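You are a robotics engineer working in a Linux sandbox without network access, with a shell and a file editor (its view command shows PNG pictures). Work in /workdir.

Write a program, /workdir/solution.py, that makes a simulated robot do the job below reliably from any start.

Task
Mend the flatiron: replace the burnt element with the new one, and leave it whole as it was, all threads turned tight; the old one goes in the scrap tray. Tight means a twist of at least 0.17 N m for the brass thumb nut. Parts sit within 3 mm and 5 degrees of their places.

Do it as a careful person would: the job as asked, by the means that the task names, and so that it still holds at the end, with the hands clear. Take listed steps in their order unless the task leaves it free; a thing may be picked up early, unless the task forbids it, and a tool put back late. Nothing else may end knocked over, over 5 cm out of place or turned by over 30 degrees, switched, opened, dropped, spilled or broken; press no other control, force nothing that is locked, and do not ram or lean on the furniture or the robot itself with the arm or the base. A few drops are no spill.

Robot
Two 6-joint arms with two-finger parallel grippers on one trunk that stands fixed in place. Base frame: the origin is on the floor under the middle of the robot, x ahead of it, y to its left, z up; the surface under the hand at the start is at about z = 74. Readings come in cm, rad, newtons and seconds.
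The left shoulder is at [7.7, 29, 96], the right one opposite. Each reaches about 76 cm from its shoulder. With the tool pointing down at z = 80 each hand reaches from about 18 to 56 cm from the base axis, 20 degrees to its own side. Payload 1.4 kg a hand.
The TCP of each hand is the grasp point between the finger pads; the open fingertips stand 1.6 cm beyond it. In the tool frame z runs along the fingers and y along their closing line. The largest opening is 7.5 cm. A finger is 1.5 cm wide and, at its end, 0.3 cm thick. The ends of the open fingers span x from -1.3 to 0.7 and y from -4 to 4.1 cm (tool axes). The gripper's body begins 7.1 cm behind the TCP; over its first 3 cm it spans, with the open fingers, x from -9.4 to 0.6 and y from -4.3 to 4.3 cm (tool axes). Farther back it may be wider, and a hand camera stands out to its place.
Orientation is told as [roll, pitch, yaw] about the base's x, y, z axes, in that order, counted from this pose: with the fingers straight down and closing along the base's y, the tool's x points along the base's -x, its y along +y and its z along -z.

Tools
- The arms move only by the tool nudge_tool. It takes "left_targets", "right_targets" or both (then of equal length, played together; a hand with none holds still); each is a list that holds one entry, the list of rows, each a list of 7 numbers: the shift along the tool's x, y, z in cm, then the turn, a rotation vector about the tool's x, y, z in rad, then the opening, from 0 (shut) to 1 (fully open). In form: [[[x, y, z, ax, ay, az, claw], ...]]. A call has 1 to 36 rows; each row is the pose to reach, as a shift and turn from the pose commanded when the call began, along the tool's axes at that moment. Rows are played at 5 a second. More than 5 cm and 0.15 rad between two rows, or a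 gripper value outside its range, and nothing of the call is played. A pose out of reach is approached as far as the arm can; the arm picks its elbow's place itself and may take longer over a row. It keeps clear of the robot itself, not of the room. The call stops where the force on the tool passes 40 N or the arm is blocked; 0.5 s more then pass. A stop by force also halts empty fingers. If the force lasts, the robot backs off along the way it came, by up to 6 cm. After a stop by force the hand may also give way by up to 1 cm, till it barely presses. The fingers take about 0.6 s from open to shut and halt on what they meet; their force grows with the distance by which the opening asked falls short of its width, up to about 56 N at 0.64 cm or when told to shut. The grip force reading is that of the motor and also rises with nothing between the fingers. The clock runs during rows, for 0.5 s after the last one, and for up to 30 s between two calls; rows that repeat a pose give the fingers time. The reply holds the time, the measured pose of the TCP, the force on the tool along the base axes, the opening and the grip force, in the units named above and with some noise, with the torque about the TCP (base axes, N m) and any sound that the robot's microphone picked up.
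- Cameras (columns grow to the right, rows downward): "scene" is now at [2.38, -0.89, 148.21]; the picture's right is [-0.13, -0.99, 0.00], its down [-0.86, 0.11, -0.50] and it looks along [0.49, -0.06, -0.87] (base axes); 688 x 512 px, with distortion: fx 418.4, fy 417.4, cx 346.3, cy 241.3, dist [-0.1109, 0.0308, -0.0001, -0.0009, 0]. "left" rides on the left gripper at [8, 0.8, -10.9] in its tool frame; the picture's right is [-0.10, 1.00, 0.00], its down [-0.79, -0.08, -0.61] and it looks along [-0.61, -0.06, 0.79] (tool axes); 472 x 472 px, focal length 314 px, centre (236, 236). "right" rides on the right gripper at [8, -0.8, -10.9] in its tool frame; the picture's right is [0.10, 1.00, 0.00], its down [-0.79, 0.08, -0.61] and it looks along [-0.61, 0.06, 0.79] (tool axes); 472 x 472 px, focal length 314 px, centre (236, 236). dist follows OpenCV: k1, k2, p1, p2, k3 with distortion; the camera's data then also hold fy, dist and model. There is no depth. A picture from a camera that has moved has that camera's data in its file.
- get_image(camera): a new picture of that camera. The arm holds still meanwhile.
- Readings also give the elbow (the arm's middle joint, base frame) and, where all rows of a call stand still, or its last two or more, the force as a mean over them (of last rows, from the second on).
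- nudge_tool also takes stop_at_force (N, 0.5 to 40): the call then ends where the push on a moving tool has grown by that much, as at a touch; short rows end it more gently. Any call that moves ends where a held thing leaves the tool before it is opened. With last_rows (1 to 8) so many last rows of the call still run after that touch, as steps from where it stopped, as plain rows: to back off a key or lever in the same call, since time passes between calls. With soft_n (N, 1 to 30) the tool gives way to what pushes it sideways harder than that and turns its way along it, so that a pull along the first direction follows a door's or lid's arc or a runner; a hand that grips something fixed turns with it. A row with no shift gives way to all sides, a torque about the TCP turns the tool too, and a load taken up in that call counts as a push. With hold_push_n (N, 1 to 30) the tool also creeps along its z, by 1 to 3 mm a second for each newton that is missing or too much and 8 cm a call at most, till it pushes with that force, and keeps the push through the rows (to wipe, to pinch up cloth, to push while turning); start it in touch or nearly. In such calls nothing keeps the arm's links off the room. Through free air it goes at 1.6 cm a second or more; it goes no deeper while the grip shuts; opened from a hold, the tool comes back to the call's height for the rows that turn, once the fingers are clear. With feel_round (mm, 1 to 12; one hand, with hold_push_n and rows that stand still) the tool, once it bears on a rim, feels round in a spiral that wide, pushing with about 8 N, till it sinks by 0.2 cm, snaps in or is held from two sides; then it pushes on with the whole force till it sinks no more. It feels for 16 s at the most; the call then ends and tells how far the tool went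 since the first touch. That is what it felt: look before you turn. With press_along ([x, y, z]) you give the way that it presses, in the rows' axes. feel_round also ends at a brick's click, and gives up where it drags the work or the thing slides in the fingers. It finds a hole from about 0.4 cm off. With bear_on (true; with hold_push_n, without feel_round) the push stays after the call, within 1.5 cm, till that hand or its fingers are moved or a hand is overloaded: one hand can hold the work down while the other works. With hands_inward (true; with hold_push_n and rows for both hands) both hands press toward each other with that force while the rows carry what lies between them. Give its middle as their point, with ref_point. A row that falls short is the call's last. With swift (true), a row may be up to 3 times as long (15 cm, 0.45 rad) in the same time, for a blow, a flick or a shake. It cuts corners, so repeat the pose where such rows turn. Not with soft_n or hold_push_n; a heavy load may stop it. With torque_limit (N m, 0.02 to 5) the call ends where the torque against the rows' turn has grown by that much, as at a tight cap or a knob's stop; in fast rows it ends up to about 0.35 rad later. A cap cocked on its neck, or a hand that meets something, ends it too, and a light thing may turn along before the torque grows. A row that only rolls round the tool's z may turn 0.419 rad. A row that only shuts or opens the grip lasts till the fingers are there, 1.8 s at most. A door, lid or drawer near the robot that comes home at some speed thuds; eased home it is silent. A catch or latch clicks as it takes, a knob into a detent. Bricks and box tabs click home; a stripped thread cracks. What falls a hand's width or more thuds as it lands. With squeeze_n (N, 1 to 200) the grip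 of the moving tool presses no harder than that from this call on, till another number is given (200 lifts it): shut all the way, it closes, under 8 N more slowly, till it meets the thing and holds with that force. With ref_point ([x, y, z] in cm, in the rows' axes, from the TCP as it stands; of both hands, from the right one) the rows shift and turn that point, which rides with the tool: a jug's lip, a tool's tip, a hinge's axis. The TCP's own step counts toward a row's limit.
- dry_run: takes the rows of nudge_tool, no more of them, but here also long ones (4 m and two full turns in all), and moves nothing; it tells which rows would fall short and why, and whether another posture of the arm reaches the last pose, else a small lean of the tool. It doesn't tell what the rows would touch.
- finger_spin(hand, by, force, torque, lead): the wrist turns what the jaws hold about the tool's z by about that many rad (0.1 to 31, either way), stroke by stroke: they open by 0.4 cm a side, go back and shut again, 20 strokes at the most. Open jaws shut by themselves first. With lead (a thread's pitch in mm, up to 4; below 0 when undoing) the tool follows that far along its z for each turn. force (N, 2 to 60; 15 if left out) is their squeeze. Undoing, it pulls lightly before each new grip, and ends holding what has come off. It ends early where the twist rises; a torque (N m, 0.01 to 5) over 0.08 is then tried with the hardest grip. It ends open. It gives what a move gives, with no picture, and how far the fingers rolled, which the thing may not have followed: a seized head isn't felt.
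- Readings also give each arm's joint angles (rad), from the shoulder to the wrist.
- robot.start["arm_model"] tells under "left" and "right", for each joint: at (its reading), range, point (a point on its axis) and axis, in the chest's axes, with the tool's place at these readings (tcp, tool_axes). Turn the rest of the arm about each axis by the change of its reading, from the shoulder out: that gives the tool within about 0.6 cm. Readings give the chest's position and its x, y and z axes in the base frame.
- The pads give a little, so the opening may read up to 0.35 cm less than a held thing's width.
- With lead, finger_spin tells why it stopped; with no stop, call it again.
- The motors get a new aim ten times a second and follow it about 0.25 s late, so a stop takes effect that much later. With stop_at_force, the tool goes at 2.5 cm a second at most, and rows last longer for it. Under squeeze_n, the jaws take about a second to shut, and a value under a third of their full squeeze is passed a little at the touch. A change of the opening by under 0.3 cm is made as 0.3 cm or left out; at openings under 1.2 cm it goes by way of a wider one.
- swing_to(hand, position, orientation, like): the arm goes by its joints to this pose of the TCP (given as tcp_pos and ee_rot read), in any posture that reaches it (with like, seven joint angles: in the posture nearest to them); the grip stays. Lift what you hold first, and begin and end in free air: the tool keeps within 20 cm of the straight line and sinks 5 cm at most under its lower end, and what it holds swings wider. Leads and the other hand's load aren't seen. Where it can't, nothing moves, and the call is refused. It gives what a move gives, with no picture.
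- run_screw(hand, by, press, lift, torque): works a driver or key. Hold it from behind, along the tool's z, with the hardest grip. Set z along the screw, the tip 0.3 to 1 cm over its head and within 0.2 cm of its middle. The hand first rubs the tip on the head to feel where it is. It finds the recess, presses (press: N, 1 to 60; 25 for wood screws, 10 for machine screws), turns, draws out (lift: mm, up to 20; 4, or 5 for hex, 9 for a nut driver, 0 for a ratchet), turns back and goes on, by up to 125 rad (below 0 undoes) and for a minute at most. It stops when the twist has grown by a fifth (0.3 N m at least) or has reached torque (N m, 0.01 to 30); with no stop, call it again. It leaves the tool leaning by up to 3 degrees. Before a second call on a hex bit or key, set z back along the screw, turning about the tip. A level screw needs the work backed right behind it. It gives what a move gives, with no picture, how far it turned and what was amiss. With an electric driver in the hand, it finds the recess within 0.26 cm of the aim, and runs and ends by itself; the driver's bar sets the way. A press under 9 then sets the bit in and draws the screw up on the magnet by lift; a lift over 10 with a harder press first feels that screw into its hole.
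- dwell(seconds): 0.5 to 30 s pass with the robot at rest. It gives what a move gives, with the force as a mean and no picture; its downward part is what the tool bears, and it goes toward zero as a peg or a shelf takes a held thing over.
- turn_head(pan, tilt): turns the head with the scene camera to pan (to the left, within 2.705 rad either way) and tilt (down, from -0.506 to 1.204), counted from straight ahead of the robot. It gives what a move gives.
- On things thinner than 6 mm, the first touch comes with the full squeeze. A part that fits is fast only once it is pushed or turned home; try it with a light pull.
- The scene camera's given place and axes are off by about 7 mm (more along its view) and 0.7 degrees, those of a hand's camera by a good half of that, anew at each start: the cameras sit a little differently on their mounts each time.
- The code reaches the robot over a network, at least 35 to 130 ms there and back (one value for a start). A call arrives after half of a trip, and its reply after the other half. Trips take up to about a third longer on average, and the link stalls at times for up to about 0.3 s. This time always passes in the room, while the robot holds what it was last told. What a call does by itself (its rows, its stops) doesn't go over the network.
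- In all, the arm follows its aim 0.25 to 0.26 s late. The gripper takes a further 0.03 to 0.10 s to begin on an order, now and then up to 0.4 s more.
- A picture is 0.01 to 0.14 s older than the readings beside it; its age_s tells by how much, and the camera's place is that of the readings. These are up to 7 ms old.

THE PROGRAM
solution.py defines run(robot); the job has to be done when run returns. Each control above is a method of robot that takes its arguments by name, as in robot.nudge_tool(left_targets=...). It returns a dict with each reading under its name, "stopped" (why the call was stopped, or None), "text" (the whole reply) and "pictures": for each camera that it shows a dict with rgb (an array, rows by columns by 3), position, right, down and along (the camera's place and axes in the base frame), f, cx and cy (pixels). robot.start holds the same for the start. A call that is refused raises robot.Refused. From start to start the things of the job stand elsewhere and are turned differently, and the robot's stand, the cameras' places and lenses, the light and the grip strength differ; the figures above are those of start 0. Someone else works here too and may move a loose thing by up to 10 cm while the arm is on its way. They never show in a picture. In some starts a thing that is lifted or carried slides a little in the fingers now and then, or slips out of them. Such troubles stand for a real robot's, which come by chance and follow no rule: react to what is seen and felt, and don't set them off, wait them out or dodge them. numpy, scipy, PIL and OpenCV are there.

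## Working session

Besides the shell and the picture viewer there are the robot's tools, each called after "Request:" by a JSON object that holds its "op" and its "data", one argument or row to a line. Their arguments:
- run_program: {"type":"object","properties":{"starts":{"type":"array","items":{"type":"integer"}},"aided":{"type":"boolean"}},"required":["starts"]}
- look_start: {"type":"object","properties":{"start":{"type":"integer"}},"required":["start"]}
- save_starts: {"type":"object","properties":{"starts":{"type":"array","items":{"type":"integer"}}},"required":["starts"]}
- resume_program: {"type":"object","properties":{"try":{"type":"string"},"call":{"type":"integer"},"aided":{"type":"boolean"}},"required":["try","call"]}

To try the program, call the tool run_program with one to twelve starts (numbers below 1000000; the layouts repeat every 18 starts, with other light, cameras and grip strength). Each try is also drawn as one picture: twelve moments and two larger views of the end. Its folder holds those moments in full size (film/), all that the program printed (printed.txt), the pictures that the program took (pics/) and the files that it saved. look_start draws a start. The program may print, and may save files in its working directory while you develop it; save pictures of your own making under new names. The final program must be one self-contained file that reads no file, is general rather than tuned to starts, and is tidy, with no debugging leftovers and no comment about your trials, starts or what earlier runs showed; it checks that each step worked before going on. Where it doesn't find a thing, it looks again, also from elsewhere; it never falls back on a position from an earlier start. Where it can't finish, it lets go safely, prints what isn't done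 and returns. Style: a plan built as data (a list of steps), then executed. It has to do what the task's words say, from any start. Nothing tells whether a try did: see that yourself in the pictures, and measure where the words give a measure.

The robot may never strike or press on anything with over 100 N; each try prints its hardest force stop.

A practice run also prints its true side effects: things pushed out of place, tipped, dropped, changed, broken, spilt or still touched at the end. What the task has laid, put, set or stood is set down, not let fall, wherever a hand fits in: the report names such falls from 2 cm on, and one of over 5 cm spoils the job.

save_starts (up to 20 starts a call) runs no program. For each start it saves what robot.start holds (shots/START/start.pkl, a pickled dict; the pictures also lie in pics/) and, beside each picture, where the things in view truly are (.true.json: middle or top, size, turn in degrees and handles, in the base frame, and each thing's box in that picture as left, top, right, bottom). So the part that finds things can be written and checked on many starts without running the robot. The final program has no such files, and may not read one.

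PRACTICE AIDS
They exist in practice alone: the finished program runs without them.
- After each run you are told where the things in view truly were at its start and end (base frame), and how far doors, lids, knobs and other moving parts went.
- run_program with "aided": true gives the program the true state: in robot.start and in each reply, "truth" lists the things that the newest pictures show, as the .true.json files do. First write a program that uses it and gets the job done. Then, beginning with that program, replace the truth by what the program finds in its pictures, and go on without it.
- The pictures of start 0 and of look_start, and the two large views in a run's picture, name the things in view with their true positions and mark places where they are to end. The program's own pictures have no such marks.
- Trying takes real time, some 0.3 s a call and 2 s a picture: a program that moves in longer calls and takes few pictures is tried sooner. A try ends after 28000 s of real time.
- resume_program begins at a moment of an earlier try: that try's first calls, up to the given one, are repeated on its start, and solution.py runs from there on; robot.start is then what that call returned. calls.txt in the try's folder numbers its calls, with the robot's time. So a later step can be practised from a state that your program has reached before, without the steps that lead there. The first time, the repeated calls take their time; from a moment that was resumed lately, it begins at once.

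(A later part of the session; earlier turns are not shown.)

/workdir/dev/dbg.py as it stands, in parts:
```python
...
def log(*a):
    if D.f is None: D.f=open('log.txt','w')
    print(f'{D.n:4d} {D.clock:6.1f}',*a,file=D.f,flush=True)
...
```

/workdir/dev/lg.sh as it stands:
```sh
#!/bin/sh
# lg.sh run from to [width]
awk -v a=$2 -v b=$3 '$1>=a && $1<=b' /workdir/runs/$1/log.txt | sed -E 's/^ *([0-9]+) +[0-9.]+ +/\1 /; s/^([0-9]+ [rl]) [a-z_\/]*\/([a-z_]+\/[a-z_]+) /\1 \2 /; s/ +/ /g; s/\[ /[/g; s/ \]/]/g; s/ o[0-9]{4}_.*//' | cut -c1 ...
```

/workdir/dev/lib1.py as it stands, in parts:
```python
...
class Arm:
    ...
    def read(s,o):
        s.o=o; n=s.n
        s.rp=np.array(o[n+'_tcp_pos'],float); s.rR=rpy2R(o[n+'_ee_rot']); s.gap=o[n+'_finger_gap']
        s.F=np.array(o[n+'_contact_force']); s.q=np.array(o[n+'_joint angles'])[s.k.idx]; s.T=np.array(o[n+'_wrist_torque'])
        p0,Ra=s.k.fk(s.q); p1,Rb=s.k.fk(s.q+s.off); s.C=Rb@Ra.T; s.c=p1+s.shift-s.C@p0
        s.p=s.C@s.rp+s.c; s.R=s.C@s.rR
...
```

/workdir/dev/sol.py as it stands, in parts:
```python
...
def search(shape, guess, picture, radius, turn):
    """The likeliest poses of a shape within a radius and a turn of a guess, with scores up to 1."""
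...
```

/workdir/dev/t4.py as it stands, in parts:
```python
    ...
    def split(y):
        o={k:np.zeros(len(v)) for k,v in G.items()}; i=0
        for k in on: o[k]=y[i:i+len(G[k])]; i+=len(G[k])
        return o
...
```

Request:
{"op": "run_program", "data": {
  "starts": [76,77,78,81,82,83,84,85,88,89],
  "aided": true
}}

```text
start 76: the program ran to its end; ended at 1135 s after 927 calls; force stops 0; side effects: none; picture: runs/022_start76/film.png
truly, at the start (base frame, cm): soleplate middle [43.9, -1.7, 80.9], turned -73.0 degrees; new element middle [49.1, -36.6, 76.6], turned -88.0 degrees; chrome cover middle [43.9, -1.7, 78.0], turned -73.0 degrees; red heat knob middle [43.6, -0.8, 80.9], turned -73.0 degrees; black iron handle middle [43.5, -0.6, 82.9], turned -73.0 degrees; brass thumb nut middle [42.2, 3.7, 86.3], turned -73.0 degrees; brass thumb nut middle [45.0, -5.3, 86.3], turned -73.0 degrees; scrap top [45.8, 22.6, 75.3], turned -88.0 degrees; iron repair board middle [37.9, -6.7, 74.8], turned -88.0 degrees; scrap tray middle [45.8, 22.6, 76.3], turned -88.0 degrees; iron leaflet middle [63.6, -5.7, 87.3], turned -88.0 degrees
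truly, at the end (base frame, cm): soleplate middle [43.9, -1.8, 80.9], turned -72.0 degrees; chrome cover middle [43.9, -1.7, 78.0], turned -72.0 degrees; red heat knob middle [43.7, -0.8, 80.9], turned -72.0 degrees; black iron handle middle [43.5, -0.6, 82.9], turned -72.0 degrees; brass thumb nut middle [42.1, 3.5, 86.3], turned -67.0 degrees; brass thumb nut middle [45.1, -5.4, 86.3], turned -45.0 degrees; burnt element middle [45.8, 22.8, 76.2], turned -88.0 degrees; scrap top [45.8, 22.6, 75.3], turned -88.0 degrees; scrap tray middle [45.8, 22.6, 76.3], turned -88.0 degrees; iron repair board middle [37.9, -6.7, 74.8], turned -88.0 degrees
The iron is mended.

start 77: the program ran to its end; ended at 1383 s after 1091 calls; force stops 0; side effects: none; picture: runs/022_start77/film.png
truly, at the start (base frame, cm): soleplate middle [42.3, -11.0, 80.9], turned -93.0 degrees; new element middle [57.0, -47.4, 76.6], turned -93.0 degrees; chrome cover middle [42.3, -11.0, 78.0], turned -93.0 degrees; red heat knob middle [42.4, -10.1, 80.9], turned -93.0 degrees; black iron handle middle [42.4, -9.8, 82.9], turned -93.0 degrees; brass thumb nut middle [42.6, -5.4, 86.3], turned -93.0 degrees; brass thumb nut middle [42.1, -14.8, 86.3], turned -93.0 degrees; scrap top [59.0, 11.9, 75.3], turned -93.0 degrees; iron repair board middle [48.5, -16.7, 74.8], turned -93.0 degrees; scrap tray middle [59.0, 11.9, 76.3], turned -93.0 degrees
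truly, at the end (base frame, cm): soleplate middle [42.3, -10.8, 80.9], turned -93.0 degrees; chrome cover middle [42.3, -10.7, 78.0], turned -93.0 degrees; red heat knob middle [42.3, -9.7, 80.9], turned -93.0 degrees; black iron handle middle [42.3, -9.7, 82.9], turned -93.0 degrees; brass thumb nut middle [42.5, -5.2, 86.3], turned -98.0 degrees; brass thumb nut middle [42.1, -14.6, 86.3], turned -83.0 degrees; burnt element middle [60.1, 11.8, 76.2], turned -96.0 degrees; scrap top [59.9, 11.9, 75.3], turned -95.0 degrees; iron repair board middle [48.5, -16.7, 74.8], turned -93.0 degrees
Couldn't scrap the burnt element: the burnt element doesn't come to rest in its place.
Couldn't put the iron back: the right arm was stopped: stopped in row 6 (right hand): the held thing left the tool; the commanded pose is now the measured one.
The iron is mended.

start 78: the program ran to its end; ended at 1241 s after 960 calls; force stops 0; side effects: none; picture: runs/022_start78/film.png
truly, at the start (base frame, cm): soleplate middle [42.1, -13.1, 80.9], turned -45.0 degrees; new element middle [54.9, -47.5, 76.6], turned -88.0 degrees; chrome cover middle [42.1, -13.1, 78.0], turned -45.0 degrees; red heat knob middle [41.5, -12.4, 80.9], turned -45.0 degrees; black iron handle middle [41.3, -12.2, 82.9], turned -45.0 degrees; brass thumb nut middle [38.1, -9.1, 86.3], turned -45.0 degrees; brass thumb nut middle [44.8, -15.7, 86.3], turned -45.0 degrees; scrap top [51.6, 11.7, 75.3], turned -88.0 degrees; iron repair board middle [43.7, -17.6, 74.8], turned -88.0 degrees; scrap tray middle [51.6, 11.7, 76.3], turned -88.0 degrees; iron leaflet middle [69.4, -16.6, 87.3], turned -88.0 degrees
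truly, at the end (base frame, cm): soleplate middle [42.1, -13.0, 80.9], turned -44.0 degrees; chrome cover middle [42.0, -13.0, 78.0], turned -45.0 degrees; red heat knob middle [41.4, -12.4, 80.9], turned -45.0 degrees; black iron handle middle [41.2, -12.1, 82.9], turned -45.0 degrees; brass thumb nut middle [38.1, -9.0, 86.3], turned -51.0 degrees; brass thumb nut middle [44.8, -15.6, 86.3], turned -36.0 degrees; burnt element middle [51.7, 11.4, 76.2], turned -87.0 degrees; scrap top [51.6, 11.7, 75.3], turned -88.0 degrees; iron repair board middle [43.7, -17.6, 74.8], turned -88.0 degrees
The iron is mended.

start 81: the program ran to its end; ended at 1129 s after 897 calls; force stops 0; side effects: none; picture: runs/022_start81/film.png
truly, at the start (base frame, cm): soleplate middle [40.5, -9.9, 80.9], turned -89.0 degrees; new element middle [46.7, -46.4, 76.6], turned -87.0 degrees; chrome cover middle [40.5, -9.9, 78.0], turned -89.0 degrees; red heat knob middle [40.5, -9.0, 80.9], turned -89.0 degrees; black iron handle middle [40.5, -8.7, 82.9], turned -89.0 degrees; brass thumb nut middle [40.4, -4.3, 86.3], turned -89.0 degrees; brass thumb nut middle [40.6, -13.7, 86.3], turned -89.0 degrees; scrap top [42.7, 12.8, 75.3], turned -87.0 degrees; iron repair board middle [35.2, -16.6, 74.8], turned -87.0 degrees; scrap tray middle [42.7, 12.8, 76.3], turned -87.0 degrees; iron leaflet middle [60.9, -15.4, 87.3], turned -87.0 degrees
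truly, at the end (base frame, cm): soleplate middle [40.4, -9.6, 80.9], turned -89.0 degrees; new element middle [40.3, -9.5, 76.6], turned -90.0 degrees; chrome cover middle [40.3, -9.7, 78.0], turned -89.0 degrees; red heat knob middle [40.4, -8.6, 80.9], turned -89.0 degrees; black iron handle middle [40.4, -8.5, 82.9], turned -89.0 degrees; brass thumb nut middle [40.3, -4.0, 86.3], turned -93.0 degrees; brass thumb nut middle [40.4, -13.4, 86.3], turned -83.0 degrees; burnt element middle [43.0, 13.0, 76.2], turned 93.0 degrees; scrap top [42.7, 12.8, 75.3], turned -87.0 degrees; iron repair board middle [35.2, -16.6, 74.8], turned -87.0 degrees; scrap tray middle [42.7, 12.8, 76.3], turned -87.0 degrees
The iron is mended.

start 82: the program ran to its end; ended at 1208 s after 940 calls; force stops 0; side effects: none; picture: runs/022_start82/film.png
truly, at the start (base frame, cm): soleplate middle [39.9, -13.1, 80.9], turned -82.0 degrees; new element middle [43.5, -48.7, 76.6], turned -90.0 degrees; chrome cover middle [39.9, -13.1, 78.0], turned -82.0 degrees; red heat knob middle [39.8, -12.2, 80.9], turned -82.0 degrees; black iron handle middle [39.7, -12.0, 82.9], turned -82.0 degrees; brass thumb nut middle [39.1, -7.6, 86.3], turned -82.0 degrees; brass thumb nut middle [40.4, -16.9, 86.3], turned -82.0 degrees; scrap top [42.4, 10.6, 75.3], turned -90.0 degrees; iron repair board middle [33.4, -18.4, 74.8], turned -90.0 degrees; scrap tray middle [42.4, 10.6, 76.3], turned -90.0 degrees; iron leaflet middle [59.1, -18.4, 87.3], turned -90.0 degrees
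truly, at the end (base frame, cm): soleplate middle [39.8, -13.0, 80.9], turned -82.0 degrees; chrome cover middle [39.9, -13.0, 78.0], turned -82.0 degrees; red heat knob middle [39.6, -12.1, 80.9], turned -82.0 degrees; black iron handle middle [39.6, -11.9, 82.9], turned -82.0 degrees; brass thumb nut middle [39.0, -7.4, 86.3], turned -86.0 degrees; brass thumb nut middle [40.3, -16.7, 86.3], turned -60.0 degrees; burnt element middle [42.4, 10.6, 76.2], turned -89.0 degrees; scrap top [42.4, 10.6, 75.3], turned -90.0 degrees; iron repair board middle [33.4, -18.5, 74.8], turned -90.0 degrees; iron leaflet middle [59.1, -18.4, 87.3], turned -90.0 degrees; scrap tray middle [42.4, 10.6, 76.3], turned -90.0 degrees
Couldn't put on the handle: the handle has been moved.
The iron is mended.

start 83: the program ran to its end; ended at 1106 s after 890 calls; force stops 0; side effects: none; picture: runs/022_start83/film.png
truly, at the start (base frame, cm): soleplate middle [35.6, -12.3, 80.9], turned -72.0 degrees; new element middle [47.9, -47.3, 76.6], turned -85.0 degrees; chrome cover middle [35.6, -12.3, 78.0], turned -72.0 degrees; red heat knob middle [35.3, -11.4, 80.9], turned -72.0 degrees; black iron handle middle [35.2, -11.1, 82.9], turned -72.0 degrees; brass thumb nut middle [33.9, -6.9, 86.3], turned -72.0 degrees; brass thumb nut middle [36.7, -15.9, 86.3], turned -72.0 degrees; scrap top [41.6, 11.7, 75.3], turned -85.0 degrees; iron repair board middle [35.2, -18.0, 74.8], turned -85.0 degrees; scrap tray middle [41.6, 11.7, 76.3], turned -85.0 degrees; iron leaflet middle [60.9, -15.7, 87.3], turned -85.0 degrees
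truly, at the end (base frame, cm): soleplate middle [35.7, -12.3, 80.9], turned -72.0 degrees; chrome cover middle [35.7, -12.3, 78.0], turned -72.0 degrees; red heat knob middle [35.5, -11.5, 80.9], turned -73.0 degrees; black iron handle middle [35.3, -11.2, 82.9], turned -72.0 degrees; brass thumb nut middle [34.0, -6.9, 86.3], turned -26.0 degrees; brass thumb nut middle [36.9, -15.9, 86.3], turned 2.0 degrees; burnt element middle [41.9, 11.8, 76.2], turned -84.0 degrees; scrap top [41.6, 11.6, 75.3], turned -85.0 degrees; iron repair board middle [35.2, -18.1, 74.8], turned -85.0 degrees; scrap tray middle [41.6, 11.6, 76.3], turned -85.0 degrees
The iron is mended.

start 84: the program ran to its end; ended at 1180 s after 936 calls; force stops 0; side effects: none; picture: runs/022_start84/film.png
truly, at the start (base frame, cm): soleplate middle [37.7, -0.8, 80.9], turned -77.0 degrees; new element middle [50.7, -36.4, 76.6], turned -88.0 degrees; chrome cover middle [37.7, -0.8, 78.0], turned -77.0 degrees; red heat knob middle [37.5, 0.1, 80.9], turned -77.0 degrees; black iron handle middle [37.4, 0.3, 82.9], turned -77.0 degrees; brass thumb nut middle [36.4, 4.6, 86.3], turned -77.0 degrees; brass thumb nut middle [38.5, -4.5, 86.3], turned -77.0 degrees; scrap top [47.3, 22.8, 75.3], turned -88.0 degrees; iron repair board middle [39.5, -6.5, 74.8], turned -88.0 degrees; scrap tray middle [47.3, 22.8, 76.3], turned -88.0 degrees; iron leaflet middle [65.2, -5.5, 87.3], turned -88.0 degrees
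truly, at the end (base frame, cm): soleplate middle [37.6, -0.8, 80.9], turned -77.0 degrees; chrome cover middle [37.6, -0.8, 78.0], turned -77.0 degrees; red heat knob middle [37.5, 0.1, 80.9], turned -77.0 degrees; black iron handle middle [37.4, 0.4, 82.9], turned -77.0 degrees; brass thumb nut middle [36.4, 4.7, 86.3], turned -51.0 degrees; brass thumb nut middle [38.5, -4.5, 86.3], turned -30.0 degrees; burnt element middle [47.6, 22.7, 76.2], turned -88.0 degrees; scrap top [47.3, 22.8, 75.3], turned -88.0 degrees; scrap tray middle [47.3, 22.8, 76.3], turned -88.0 degrees; iron repair board middle [39.5, -6.5, 74.8], turned -88.0 degrees
Couldn't take off the handle: the right arm was stopped: stopped in row 1 (right hand): the held thing left the tool; the commanded pose is now the measured one.
Couldn't put on the plate: the right arm was stopped: stopped in row 2 (right hand): the held thing left the tool; the commanded pose is now the measured one.
The iron is mended.

start 85: the program ran to its end; ended at 1167 s after 946 calls; force stops 0; side effects: none; picture: runs/022_start85/film.png
truly, at the start (base frame, cm): soleplate middle [38.3, -8.5, 80.9], turned -104.0 degrees; new element middle [46.8, -44.3, 76.6], turned -91.0 degrees; chrome cover middle [38.3, -8.5, 78.0], turned -104.0 degrees; red heat knob middle [38.5, -7.6, 80.9], turned -104.0 degrees; black iron handle middle [38.6, -7.4, 82.9], turned -104.0 degrees; brass thumb nut middle [39.7, -3.1, 86.3], turned -104.0 degrees; brass thumb nut middle [37.4, -12.2, 86.3], turned -104.0 degrees; scrap top [47.2, 15.0, 75.3], turned -91.0 degrees; iron repair board middle [37.5, -13.8, 74.8], turned -91.0 degrees; scrap tray middle [47.2, 15.0, 76.3], turned -91.0 degrees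; iron leaflet middle [63.2, -14.4, 87.3], turned -91.0 degrees
truly, at the end (base frame, cm): soleplate middle [38.4, -8.2, 80.9], turned -103.0 degrees; chrome cover middle [38.4, -8.2, 78.0], turned -104.0 degrees; red heat knob middle [38.5, -7.2, 80.9], turned -104.0 degrees; black iron handle middle [38.7, -7.0, 82.9], turned -104.0 degrees; brass thumb nut middle [39.7, -2.7, 86.3], turned -107.0 degrees; brass thumb nut middle [37.5, -11.9, 86.3], turned -86.0 degrees; burnt element middle [47.3, 14.9, 76.2], turned -90.0 degrees; scrap top [47.2, 15.0, 75.3], turned -91.0 degrees; iron repair board middle [37.5, -13.8, 74.8], turned -91.0 degrees; scrap tray middle [47.2, 15.0, 76.3], turned -91.0 degrees
Couldn't put on the handle: the handle has been moved.
The iron is mended.

start 88: the program ran to its end; ended at 1132 s after 893 calls; force stops 0; side effects: none; picture: runs/022_start88/film.png
truly, at the start (base frame, cm): soleplate middle [35.4, -7.0, 80.9], turned -89.0 degrees; new element middle [51.1, -48.0, 76.6], turned -89.0 degrees; chrome cover middle [35.4, -7.0, 78.0], turned -89.0 degrees; red heat knob middle [35.4, -6.1, 80.9], turned -89.0 degrees; black iron handle middle [35.4, -5.8, 82.9], turned -89.0 degrees; brass thumb nut middle [35.3, -1.4, 86.3], turned -89.0 degrees; brass thumb nut middle [35.5, -10.8, 86.3], turned -89.0 degrees; scrap top [48.7, 11.3, 75.3], turned -89.0 degrees; iron repair board middle [40.4, -17.9, 74.8], turned -89.0 degrees; scrap tray middle [48.7, 11.3, 76.3], turned -89.0 degrees; iron leaflet middle [66.1, -17.3, 87.3], turned -89.0 degrees
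truly, at the end (base frame, cm): soleplate middle [35.4, -6.7, 80.9], turned -88.0 degrees; new element middle [35.4, -6.5, 76.6], turned -88.0 degrees; chrome cover middle [35.5, -6.6, 78.0], turned -88.0 degrees; red heat knob middle [35.3, -5.6, 80.9], turned -89.0 degrees; black iron handle middle [35.4, -5.5, 82.9], turned -88.0 degrees; brass thumb nut middle [35.2, -1.0, 86.3], turned -92.0 degrees; brass thumb nut middle [35.5, -10.4, 86.3], turned -68.0 degrees; burnt element middle [49.3, 11.5, 76.2], turned 91.0 degrees; scrap top [48.7, 11.3, 75.3], turned -89.0 degrees; iron repair board middle [40.4, -17.9, 74.8], turned -89.0 degrees; scrap tray middle [48.7, 11.3, 76.3], turned -89.0 degrees
Couldn't put on the cover: the cover has been moved.
The iron is mended.

start 89: the program ran to its end; ended at 991 s after 784 calls; force stops 0; side effects: none; picture: runs/022_start89/film.png
truly, at the start (base frame, cm): soleplate middle [48.0, -12.2, 80.9], turned -81.0 degrees; new element middle [61.1, -47.6, 76.6], turned -91.0 degrees; chrome cover middle [48.0, -12.2, 78.0], turned -81.0 degrees; red heat knob middle [47.9, -11.2, 80.9], turned -81.0 degrees; black iron handle middle [47.8, -11.0, 82.9], turned -81.0 degrees; brass thumb nut middle [47.2, -6.6, 86.3], turned -81.0 degrees; brass thumb nut middle [48.6, -15.9, 86.3], turned -81.0 degrees; scrap top [61.5, 11.7, 75.3], turned -91.0 degrees; iron repair board middle [51.8, -17.1, 74.8], turned -91.0 degrees; scrap tray middle [61.5, 11.7, 76.3], turned -91.0 degrees
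truly, at the end (base frame, cm): soleplate middle [39.1, -25.9, 80.9], turned -120.0 degrees; new element middle [39.2, -25.8, 76.6], turned -121.0 degrees; pressure plate middle [38.6, -26.7, 76.8], turned -121.0 degrees; thermostat middle [39.6, -25.1, 78.9], turned -121.0 degrees; chrome cover middle [38.7, -33.4, 80.7], turned -105.0 degrees; red heat knob middle [51.5, -30.7, 75.5], turned -87.0 degrees; black iron handle middle [47.4, -38.2, 77.5], turned -178.0 degrees; brass thumb nut middle [38.7, -0.2, 75.7], turned -117.0 degrees; brass thumb nut middle [53.8, -23.2, 75.7], turned -140.0 degrees; burnt element middle [45.7, -51.6, 75.8], turned -25.0 degrees; scrap top [61.5, 11.7, 75.3], turned -91.0 degrees; iron repair board middle [51.8, -17.1, 74.8], turned -91.0 degrees
Couldn't put on the cover: the right arm was stopped: stopped in row 7 (right hand): the held thing left the tool; the commanded pose is now the measured one.
Couldn't put on the cover: the cover is not to be seen.
Couldn't put on the cover: the cover is not to be seen.
Couldn't put on the cover: the cover is not to be seen.
Couldn't put on the cover: the cover is not to be seen.
Couldn't put on the cover: the cover is not to be seen.
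Couldn't put on the cover: the cover is not to be seen.
Couldn't put on the cover: the cover is not to be seen.
CRASH let go safely D.t0)); pickle.dump(state(b),open(f'state{k}.pkl','wb'))
                                                                                               ~~~~~~~~~~~^^^^^^^^^^^^^^^^^^^^^^^^^^^^^^^^^^^^^
_pickle.PicklingError: Can't pickle <class '<run_path>.Arm'>: import of module '<run_path>' failed
```

```bash
cd /workdir; n=$(grep "left the tool" runs/022_start89/log.txt | head -1 | awk '{print $1}'); sh dev/lg.sh 022_start89 $((n-4)) $((n+14)) 200 | grep -v -E "T (brass|red|black|scrap|iron rep|new|burnt|thermo)"; ls runs/022_start89 | grep "^o05" | head -20 | tr '\n' ' '; ls runs/022_start89/film
```

```text
538 r travel/swing 11 [43.98 -38.51 94.97 y-117.5 t[-0.3 1.3]] lag [0.02 0.35 0.18][-0.1 -0. 0.2] F [-1.9, 0.8, -2.4] tw 0.01 g 4.47 45.0
539 r views/snapshot 1 [44.02 -38.52 94.99 y-117.4 t[-0.2 1.3]] lag [0.06 0.35 0.19][-0.1 -0.2 0.3] F [-0.7, 0.1, -1.8] tw -0.01 g 4.47 44.7
540 SEE soleplate True [38.77 -26.03 74.85 y-119.5 t[-1. -0.2]] d [0.23 -0.14 -0.12][-0.2 -0.3 0.2] score [0.23 0.23 0.21] share [0.89 0.52 0.68 0.89 0.89] view [0.36 0.36 0.35 0.36 0.28] 0.4s
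540 T soleplate [39.1, -25.9, 80.9] -120.0 0 [74.9, 86.9]
541 TEXT ['stopped in row 7 (right hand): the held thing left the tool; the commanded pose is now the measured one']
541 TROUBLE the right arm was stopped: stopped in row 7 (right hand): the held thing left the tool; the commanded pose is now the measured one
541 r travel/swing 8 [39.68 -27.08 95.34 y-119.5 t[1.2 1.]] lag [0. 0. 0.][0. 0. 0.] F [-0.3, 0.1, -0.4] tw 0.0 g 1.28 0.0
541 RECOVER
541 T soleplate [39.1, -25.9, 80.9] -120.0 0 [74.9, 86.9]
541 T pressure plate [38.6, -26.7, 76.8] -121.0 0 [76.0, 77.6]
541 T chrome cover [38.7, -33.4, 80.7] -105.0 55 [71.6, 89.9]
542 r free_hand/set_fingers 1 [39.69 -27.09 95.35 y-119.5 t[1.1 0.9]] lag [0.01 -0.02 0.01][-0.1 0.1 -0.1] F [0.0, -0.3, 0.1] tw -0.01 g 2.54 0.0
543 r travel/swing 14 [27.24 -42.01 99.96 y151.8 t[8.5 -4.3]] lag [0.24 -0.01 -0.04][0.2 0.1 0.5] F [0.0, -0.6, -0.6] tw 0.05 g 2.54 0.0
546 r travel/swing 7 [38.54 -27.15 93.20 y171.2 t[1.2 6.6]] lag [-0.04 -0.28 0.09][-0.3 -0.1 -0.1] F [-2.1, 0.0, -0.5] tw 0.0 g 2.54 0.0
547 r views/snapshot 1 [38.62 -27.15 93.15 y171.2 t[1.1 6.6]] lag [0.04 -0.28 0.04][-0.3 -0.1 -0.1] F [0.3, -0.1, 0.3] tw 0.03 g 2.54 0.0
549 r travel/swing 8 [42.25 -22.80 95.27 y127.0 t[-1.3 5.6]] lag [0.04 -0.26 0.19][0. -0.3 -0.] F [-0.8, -0.7, -0.7] tw 0.03 g 2.54 0.0
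550 r views/snapshot 1 [42.25 -22.79 95.26 y127.0 t[-1.3 5.6]] lag [0.04 -0.25 0.18][0. -0.3 -0.] F [-1.4, -0.2, -0.8] tw -0.02 g 2.54 0.1
551 SEE soleplate False [38.27 -27.51 74.89 y-115.0 t[-0.8 -0.3]] d [-0.51 -1.48 0.05][-0. 0.1 4.5] score [0.61 0.61 0.6] share [0.39 0.31 0.31 0.41 0.35] view [1. 1. 1. 1. 1.] 0.5s
551 T soleplate [39.1, -25.9, 80.9] -120.0 0 [74.9, 86.9]
552 r travel/swing 3 [39.18 -28.40 93.12 y117.2 t[-8.4 7.]] lag [0.22 0.06 -0.25][-0.3 0.1 0.1] F [0.7, 0.5, 1.1] tw 0.0 g 2.54 0.0
553 r views/snapshot 1 [39.18 -28.41 93.11 y117.1 t[-8.4 7.1]] lag [0.22 0.05 -0.26][-0.2 0.1 -0.] F [1.2, -0.5, -0.5] tw -0.01 g 2.54 0.1
555 r travel/swing 9 [37.47 -30.36 94.46 y165.6 t[5.5 1.6]] lag [0.03 -0.15 -0.15][-0.3 0.5 -0.7] F [0.9, 1.1, 0.2] tw -0.03 g 2.54 0.0
o0500_grasp_plate.jpg o0521_see_soleplate.jpg o0521_sits_plate.jpg o0524_see_cover.jpg o0532_grasp_cover.jpg o0534_grasp_cover.jpg o0540_see_soleplate.jpg o0551_see_soleplate.jpg o0557_see_cover.jpg o0559_see_cover.jpg o0565_see_cover.jpg o0574_see_cover.jpg o0583_see_soleplate.jpg o0589_see_cover.jpg o0591_see_cover.jpg o0597_see_cover.jpg 00_0s.png
01_37s.png
02_74s.png
03_120s.png
04_187s.png
05_261s.png
06_364s.png
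07_503s.png
08_691s.png
09_781s.png
10_888s.png
11_991s.png
```

View /workdir/runs/022_start89/film.png

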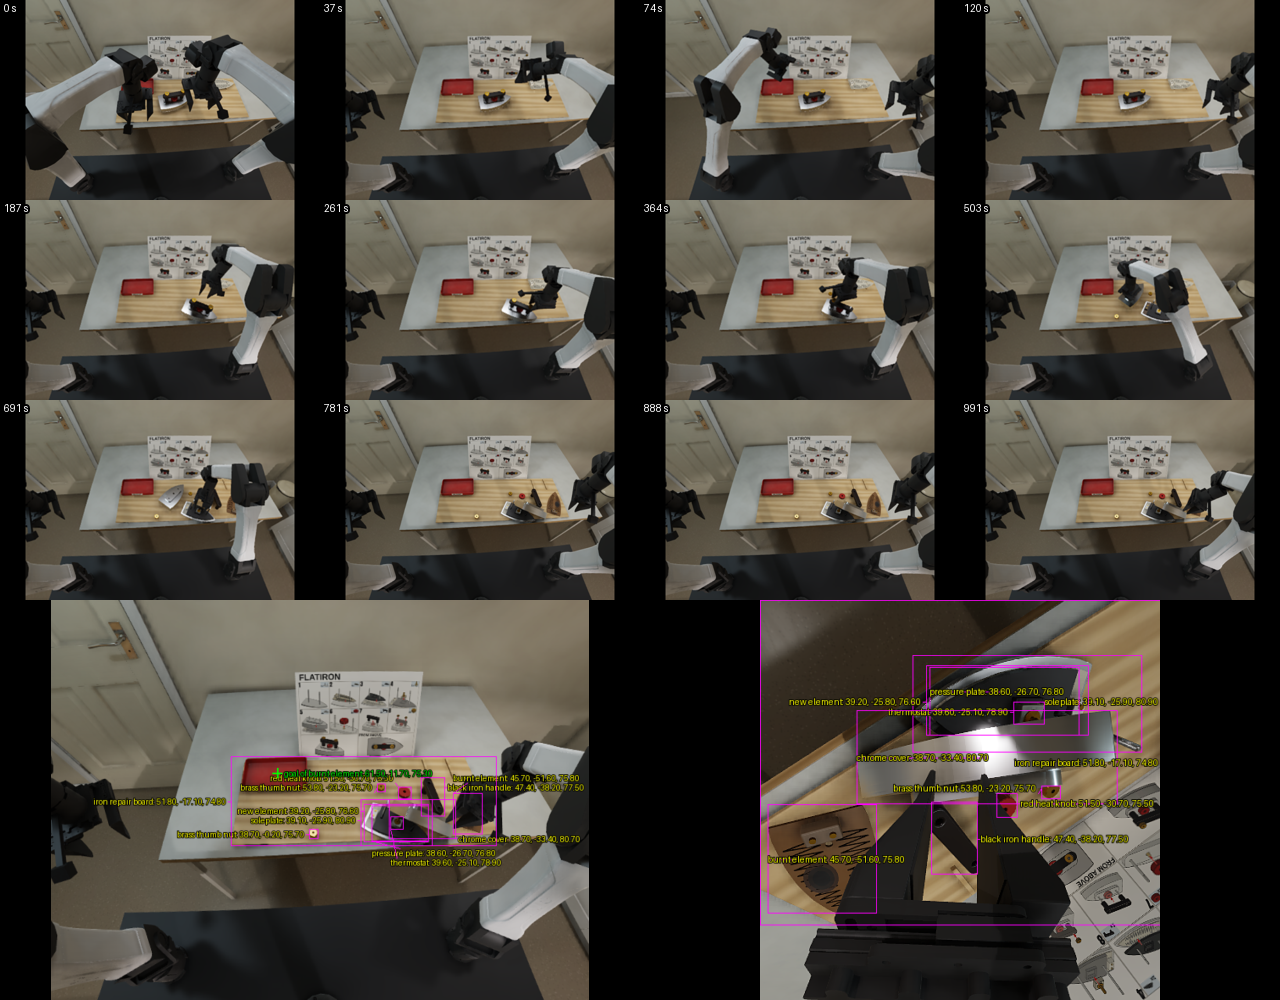

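```bash
cd /workdir; cat > /tmp/f.py <<'E'
import re,glob,numpy as np,collections
np.set_printoptions(precision=2,suppress=True,linewidth=200)
P=lambda l:np.array([float(x) for x in re.search(r'\[(\S+) (\S+) (\S+) y(\S+)',l).groups()])
R=collections.defaultdict(list)
for f in sorted(glob.glob('/workdir/runs/02[0-9]_start*/log.txt')+glob.glob('/workdir/runs/019_start*/log.txt')):
    last=None;nm=None
    for l in open(f):
        if ' STEP ' in l:
            m=re.search(r'put on the (new element|plate|cover|knob|handle)|tighten the \w+ (nut)',l); nm=m and (m.group(1) or m.group(2)); pre=last; seen=None; dabs=0; bad=False; t0=None
        if 'SEE soleplate True' in l:
            last=P(l)
            if nm and seen is None: seen=last
        if not nm: continue
        if 'TROUBLE' in l: bad=True
        if 'take/lift' in l: t0=float(l.split()[1])
        if 'dab/steer' in l or 'dab/touch_tips/steer' in l: dabs+=1
        if ' GRASP ' in l: g=P(l)
        m=re.search(r'DEPTH .*? (-?[\d.]+) \[',l)
        if m and float(m.group(1))>.45 and not bad and dabs:
            a=np.radians(seen[3]); M=np.array([[np.cos(a),np.sin(a)],[-np.sin(a),np.cos(a)]])
            R[nm+('22' if '022' in f and nm=='nut' else '')].append([*M@(g-pre)[:2],g[2]+float(m.group(1))-pre[2],(g-pre)[3],*M@(g-seen)[:2],(g-seen)[3],dabs,float(l.split()[1])-t0]); nm=None
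for k,v in R.items():
    v=np.array(v); print(k,len(v),'dabs',np.sort(v[:,7]).astype(int),'time',v[:,8].mean().round(1))
    if k in('new element','plate','cover'): print('   pre',v[:,:4].mean(0),v[:,:4].std(0),'seen',v[:,4:7].mean(0),v[:,4:7].std(0))
E
python /tmp/f.py; grep -h -A1 "TROUBLE.*left the tool" runs/0{18,19,20,21,22}*/log.txt | grep -v -E "TROUBLE|^--" | awk '{print $4,$5,$8}' | sed 's/.*\(.\{44\}\)$/\1/' | column -c 200
```

```text
new element 29 dabs [1 1 1 1 1 1 1 1 1 1 1 1 1 1 1 1 1 1 1 1 1 1 1 1 1 2 2 2 2] time 18.7
   pre [ 0.    0.22 11.89  0.01] [0.11 0.12 0.08 0.34] seen [-0.06  0.04  0.05] [0.08 0.1  0.22]
plate 28 dabs [1 1 1 1 1 1 1 1 1 1 1 1 1 1 1 1 1 1 1 1 1 1 2 2 2 2 2 2] time 19.5
   pre [-0.07 -0.14 11.99 -0.  ] [0.1  0.1  0.07 0.26] seen [0.03 0.05 0.04] [0.07 0.07 0.17]
cover 27 dabs [1 1 1 1 1 1 1 1 1 1 1 1 1 1 1 1 1 1 1 1 1 1 1 1 2 2 2] time 20.0
   pre [ 0.01  0.26  8.68 -0.03] [0.11 0.1  0.08 0.22] seen [-0.04  0.02  0.07] [0.08 0.1  0.19]
knob 28 dabs [1 1 1 1 1 1 1 1 1 1 1 1 1 1 1 1 1 1 2 2 2 2 2 2 2 2 3 3] time 14.6
handle 24 dabs [1 1 1 1 1 1 1 1 1 1 1 1 1 1 1 1 1 1 1 2 2 3 3 4] time 12.0
nut 34 dabs [1 1 1 1 1 1 1 1 1 1 1 1 1 1 1 1 1 1 1 1 2 2 2 2 2 2 2 2 2 3 3 4 4 8] time 16.6
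nut22 18 dabs [1 1 1 1 1 1 1 1 1 1 1 1 2 2 2 2 2 3] time 17.3bash: column: command not found
```

```bash
cd /workdir; cat > dev/slips.py <<'E'
import re,glob
for f in sorted(glob.glob('/workdir/runs/02[0-9]_start*/log.txt')+glob.glob('/workdir/runs/01[789]_start*/log.txt')):
    L=open(f).read().split('\n')
    for i,l in enumerate(L):
        if ' STEP ' in l: step=' '.join(l.split()[4:-1])
        if 'TROUBLE' in l and ('left the tool' in l or 'slipped' in l):
            w=L[i+1].split(); nxt=next((x for x in L[i+2:] if ' STEP ' in x or ' END ' in x),'')
            print(f.split('/')[-2],step.ljust(28),w[3][-34:].ljust(34),w[7] if len(w)>7 else '','->',' '.join(nxt.split()[2:7]))
E
python dev/slips.py; sh dev/lg.sh 022_start77 1 2000 170 | sed -n '/STEP 21/,/STEP 22/p' | grep -E "TAKE|LOWER|TROUBLE|GRASP|SEE tray|T scrap tray|T burnt" | cut -c1-150
```

```text
018_start4 bring the iron within reach  n/carry/move/set_down/travel/swing 93.64 -> STEP 6 undo the front
018_start4 take off the handle          out/take_off/take/lift/glide/steer 87.00 -> STEP 9 take off the
918 SEE tray True [59.77 12.45 74.45 y-92.3 t[-0.8 0.3]] d [0.3 -0.61 -0.46][-0.3 -0.8 0.1] score [0.93 0.82 0.8] share [0.99 0.92 0.89 0.99 0.98] vie
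918 T scrap tray [59.0, 11.9, 76.3] -93.0 0 [74.9, 77.7]
918 TAKE right burnt element 3.1 -0.5 2.5
922 T burnt element [50.1, -11.3, 75.8] 179.0 0 [74.9, 76.8]
933 GRASP burnt element d [-0.22 -0.06 0.05][-1.4 1.7 0.9] nom [-0.33 -0.05 -0.07][-1.4 1.7 1.1] share [0.72] [50.71 -10.74 78.01 y179.5 t[1.2 -1.5]]
933 T burnt element [50.0, -11.3, 78.8] 179.0 1 [77.8, 79.8]
935 GRASP burnt element d [0.31 0.03 -0.1][1.2 -0.9 -1.1] nom [-0.02 -0.01 -0.18][-0.3 0.8 -0.] share [0.86] [43.23 1.80 77.41 y-67.3 t[-1.5 -1.6]]
935 T burnt element [42.7, 1.5, 78.4] -68.0 2 [77.0, 79.7]
939 LOWER burnt element [-0.05 0.10 -0.11 y-0.3 t[-0. -0.4]]
939 T burnt element [42.6, 2.0, 75.9] -68.0 0 [74.9, 76.8]
945 T burnt element [42.6, 1.9, 75.8] -68.0 0 [74.9, 76.8]
945 TAKE left burnt element 1.6 -0.48 2.5
949 T burnt element [42.6, 1.9, 75.8] -68.0 0 [74.9, 76.8]
957 GRASP burnt element d [-0.2 -0.02 0.02][-0.9 1.4 -0.3] nom [-0.23 -0.03 -0.1][-0.6 1.6 -0.4] share [0.82] [43.15 2.50 77.94 y-66.9 t[1.5 -0.1]]
957 T burnt element [42.6, 1.9, 78.8] -68.0 0 [77.8, 79.8]
960 GRASP burnt element d [0.01 0.01 -0.02][-0.2 -0. -0.1] nom [-0.22 -0.02 -0.11][-0.9 1.6 -0.5] share [0.82] [59.84 11.97 77.59 y-91.9 t[-0.3 -0.6]]
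960 T burnt element [59.4, 11.2, 78.4] -93.0 1 [77.3, 79.5]
977 TROUBLE the burnt element doesn't come to rest in its place
977 LOWER burnt element [0.19 1.06 0.87 y-0.4 t[-0.3 -2.5]]
977 T burnt element [60.4, 11.3, 76.4] -94.0 1 [75.3, 77.5]
977 T burnt element [60.4, 11.3, 76.4] -94.0 1 [75.3, 77.5]
977 T scrap tray [59.9, 11.9, 76.3] -95.0 0 [74.9, 77.7]
980 GRASP burnt element d [0.1 0. 0.][-0. 2.5 0.3] nom [-0.12 -0.01 -0.11][-0.9 4.1 -0.2] share [0.81] [42.96 2.72 76.95 y-67.9 t[2.3 0.8]]
980 T burnt element [42.5, 2.1, 77.8] -69.0 1 [76.7, 78.9]
983 LOWER burnt element [0.08 0.01 0.23 y0.1 t[0. -0.2]]
983 T burnt element [42.5, 1.7, 76.0] -69.0 2 [74.9, 77.1]
996 SEE tray True [60.39 12.74 74.94 y-94.5 t[0. 0.1]] d [0.62 0.29 0.49][0.2 0.8 -2.2] score [0.91 0.77 0.74] share [0.99 0.82 0.78 0.8 0.97] view [0
996 T scrap tray [59.9, 11.9, 76.3] -95.0 0 [74.9, 77.7]
996 TAKE left burnt element 1.6 -0.48 2.5
999 T burnt element [42.6, 1.8, 75.8] -69.0 0 [74.9, 76.8]
1007 GRASP burnt element d [-0.16 -0.02 0.08][-0.8 1.6 -0.3] nom [-0.2 -0.03 -0.07][-0.5 1.6 -0.4] share [0.81] [43.12 2.32 78.10 y-67.6 t[1.1 0.2]]
1007 T burnt element [42.6, 1.7, 78.9] -69.0 0 [78.0, 79.9]
1010 GRASP burnt element d [-0.06 0.02 0.11][-0.4 -0.8 -0.] nom [-0.27 -0.01 0.04][-0.9 0.8 -0.4] share [0.82] [60.52 12.50 77.93 y-94.2 t[-1. -0.4]]
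1010 T burnt element [60.0, 11.7, 78.8] -96.0 1 [77.6, 79.9]
1013 LOWER burnt element [0.03 0.28 0.32 y-0.1 t[-0.1 -0.5]]
1013 T burnt element [60.1, 11.8, 76.5] -96.0 1 [75.3, 77.6]
1019 T burnt element [60.1, 11.8, 76.2] -96.0 0 [75.3, 77.2]
1025 SEE tray True [60.41 12.73 74.97 y-94.7 t[0.1 0.4]] d [0.02 -0.01 0.02][-0.3 0.1 -0.2] score [0.81 0.65 0.62] share [1. 0.54 0.57 1. 0.99] view [
1025 T scrap tray [59.9, 11.9, 76.3] -95.0 0 [74.9, 77.7]Traceback (most recent call last):
  File "/workdir/dev/slips.py", line 8, in <module>
    print(f.split('/')[-2],step.ljust(28),w[3][-34:].ljust(34),w[7] if len(w)>7 else '','->',' '.join(nxt.split()[2:7]))
                                          ~^^^
IndexError: list index out of range
```

```bash
cd /workdir; sed -i 's/w=L\[i+1\].split();/w=L[i+1].split()+["-"]*9;/' dev/slips.py; python dev/slips.py; grep -h " LOWER " runs/02[0-2]*/log.txt | sed -E 's/.*LOWER (.*) \[\S+ \S+ (\S+) .*/\2 \1/' | sort -n | awk '{a[NR]=$0} END{for(i=1;i<=4;i++)print a[i]; print NR; for(i=NR-14;i<=NR;i++)print a[i]}' | tr '\n' ';'
```

```text
018_start4 bring the iron within reach  n/carry/move/set_down/travel/swing 93.64 -> STEP 6 undo the front
018_start4 take off the handle          out/take_off/take/lift/glide/steer 87.00 -> STEP 9 take off the
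018_start4 take off the knob            -                                  - -> STEP 10 take off the
018_start8 take off the plate           out/take_off/take/lift/glide/steer 81.12 -> STEP 12 take off the
018_start9 take off the cover           out/take_off/take/lift/glide/steer 82.89 -> STEP 11 take off the
019_start17 put the iron back            n/carry/move/take/lift/glide/steer 91.49 -> STEP 23 inspect the iron
019_start3 tighten the front nut        rry_out/screw_on/stroke/turn_wrist 87.55 -> STEP 20 tighten the rear
019_start3 tighten the rear nut         rry_out/screw_on/stroke/turn_wrist 87.62 -> STEP 21 scrap the burnt
019_start4 tighten the rear nut         rry_out/screw_on/stroke/turn_wrist 87.65 -> STEP 21 scrap the burnt
019_start7 tighten the front nut        rry_out/screw_on/stroke/turn_wrist 87.78 -> STEP 20 tighten the rear
020_start48 take off the handle          out/take_off/take/lift/glide/steer 90.12 -> STEP 9 take off the
020_start48 take off the cover           out/take_off/take/lift/glide/steer 83.55 -> STEP 11 take off the
020_start48 tighten the front nut        d_on/sight_seat/hover/travel/swing 88.66 -> STEP 20 tighten the rear
020_start51 take off the handle          out/take_off/take/lift/glide/steer 88.01 -> STEP 9 take off the
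021_start55 lay the nut over             move/take/lift/glide/steer         79.90 -> STEP 22 tighten the front
022_start77 put the iron back            n/carry/move/set_down/travel/swing 90.82 -> STEP 23 inspect the iron
022_start84 take off the handle          take_off/take/lift/glide/steer     90.16 -> STEP 9 take off the
022_start84 put on the plate             thread_on/take/lift/glide/steer    80.23 -> STEP 16 put on the
022_start89 put on the cover             d_on/sight_seat/hover/travel/swing 95.34 -> STEP 25 let go safely
-0.57 burnt element;-0.46 front nut;-0.37 rear nut;-0.35 front nut;458;0.43 burnt element;0.45 burnt element;0.46 burnt element;0.46 soleplate;0.49 burnt element;0.58 cover;0.61 new element;0.61 new element;0.70 burnt element;0.76 burnt element;0.87 burnt element;1.09 burnt element;1.55 burnt element;1.67 burnt element;2.02 burnt element;
```

```bash
cd /workdir; cat > /tmp/f2.py <<'E'
import re,glob,numpy as np,collections
np.set_printoptions(precision=2,suppress=True,linewidth=200)
P=lambda l:np.array([float(x) for x in re.search(r'\[(\S+) (\S+) (\S+) y(\S+)',l).groups()])
R=collections.defaultdict(list)
for f in sorted(glob.glob('/workdir/runs/02[0-9]_start*/log.txt')+glob.glob('/workdir/runs/019_start*/log.txt')):
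    nm=None; L=open(f).read().split('\n')
    for i,l in enumerate(L):
        if ' STEP ' in l:
            m=re.search(r'put on the (new element|plate|cover)',l); nm=m and m.group(1); on=None; bad=False
        if not nm: continue
        if 'TROUBLE' in l: bad=True
        if 'SEE soleplate True' in l:
            t=np.array([float(x) for x in re.search(r' t\[\s*(\S+)\s+([^\s\]]+)',l).groups()]); p=P(l); p[:2]+=12*np.radians(t)
            if on is None: seen=p
            elif not bad:
                a=np.radians(seen[3]); M=np.array([[np.cos(a),np.sin(a)],[-np.sin(a),np.cos(a)]])
                R[nm].append([*M@(on-p)[:2],(on-p)[3],*M@(on-seen)[:2],(on-seen)[3],*M@(p-seen)[:2],(p-seen)[3]]); nm=None
        if ' GRASP ' in l: g=P(l)
        m=re.search(r'DEPTH .*? (-?[\d.]+) \[',l)
        if m and float(m.group(1))>.45: on=g
for k,v in R.items():
    v=np.array(v); print(k,len(v)); print('  on-post',v[:,:3].mean(0),v[:,:3].std(0),'on-seen',v[:,3:6].mean(0),v[:,3:6].std(0),'post-seen',v[:,6:].mean(0),v[:,6:].std(0))
E
python /tmp/f2.py
```

```text
new element 35
  on-post [-0.04  0.01  0.05] [0.07 0.07 0.26] on-seen [-0.03  0.01  0.05] [0.07 0.08 0.21] post-seen [ 0.   -0.01 -0.01] [0.06 0.08 0.21]
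cover 35
  on-post [-0.01  0.01 -0.  ] [0.06 0.06 0.19] on-seen [-0.04  0.02  0.06] [0.08 0.1  0.17] post-seen [-0.03  0.01  0.06] [0.07 0.07 0.18]
plate 33
  on-post [0.   0.01 0.11] [0.08 0.05 0.23] on-seen [0.02 0.   0.05] [0.08 0.07 0.17] post-seen [ 0.02 -0.01 -0.06] [0.07 0.04 0.18]
```

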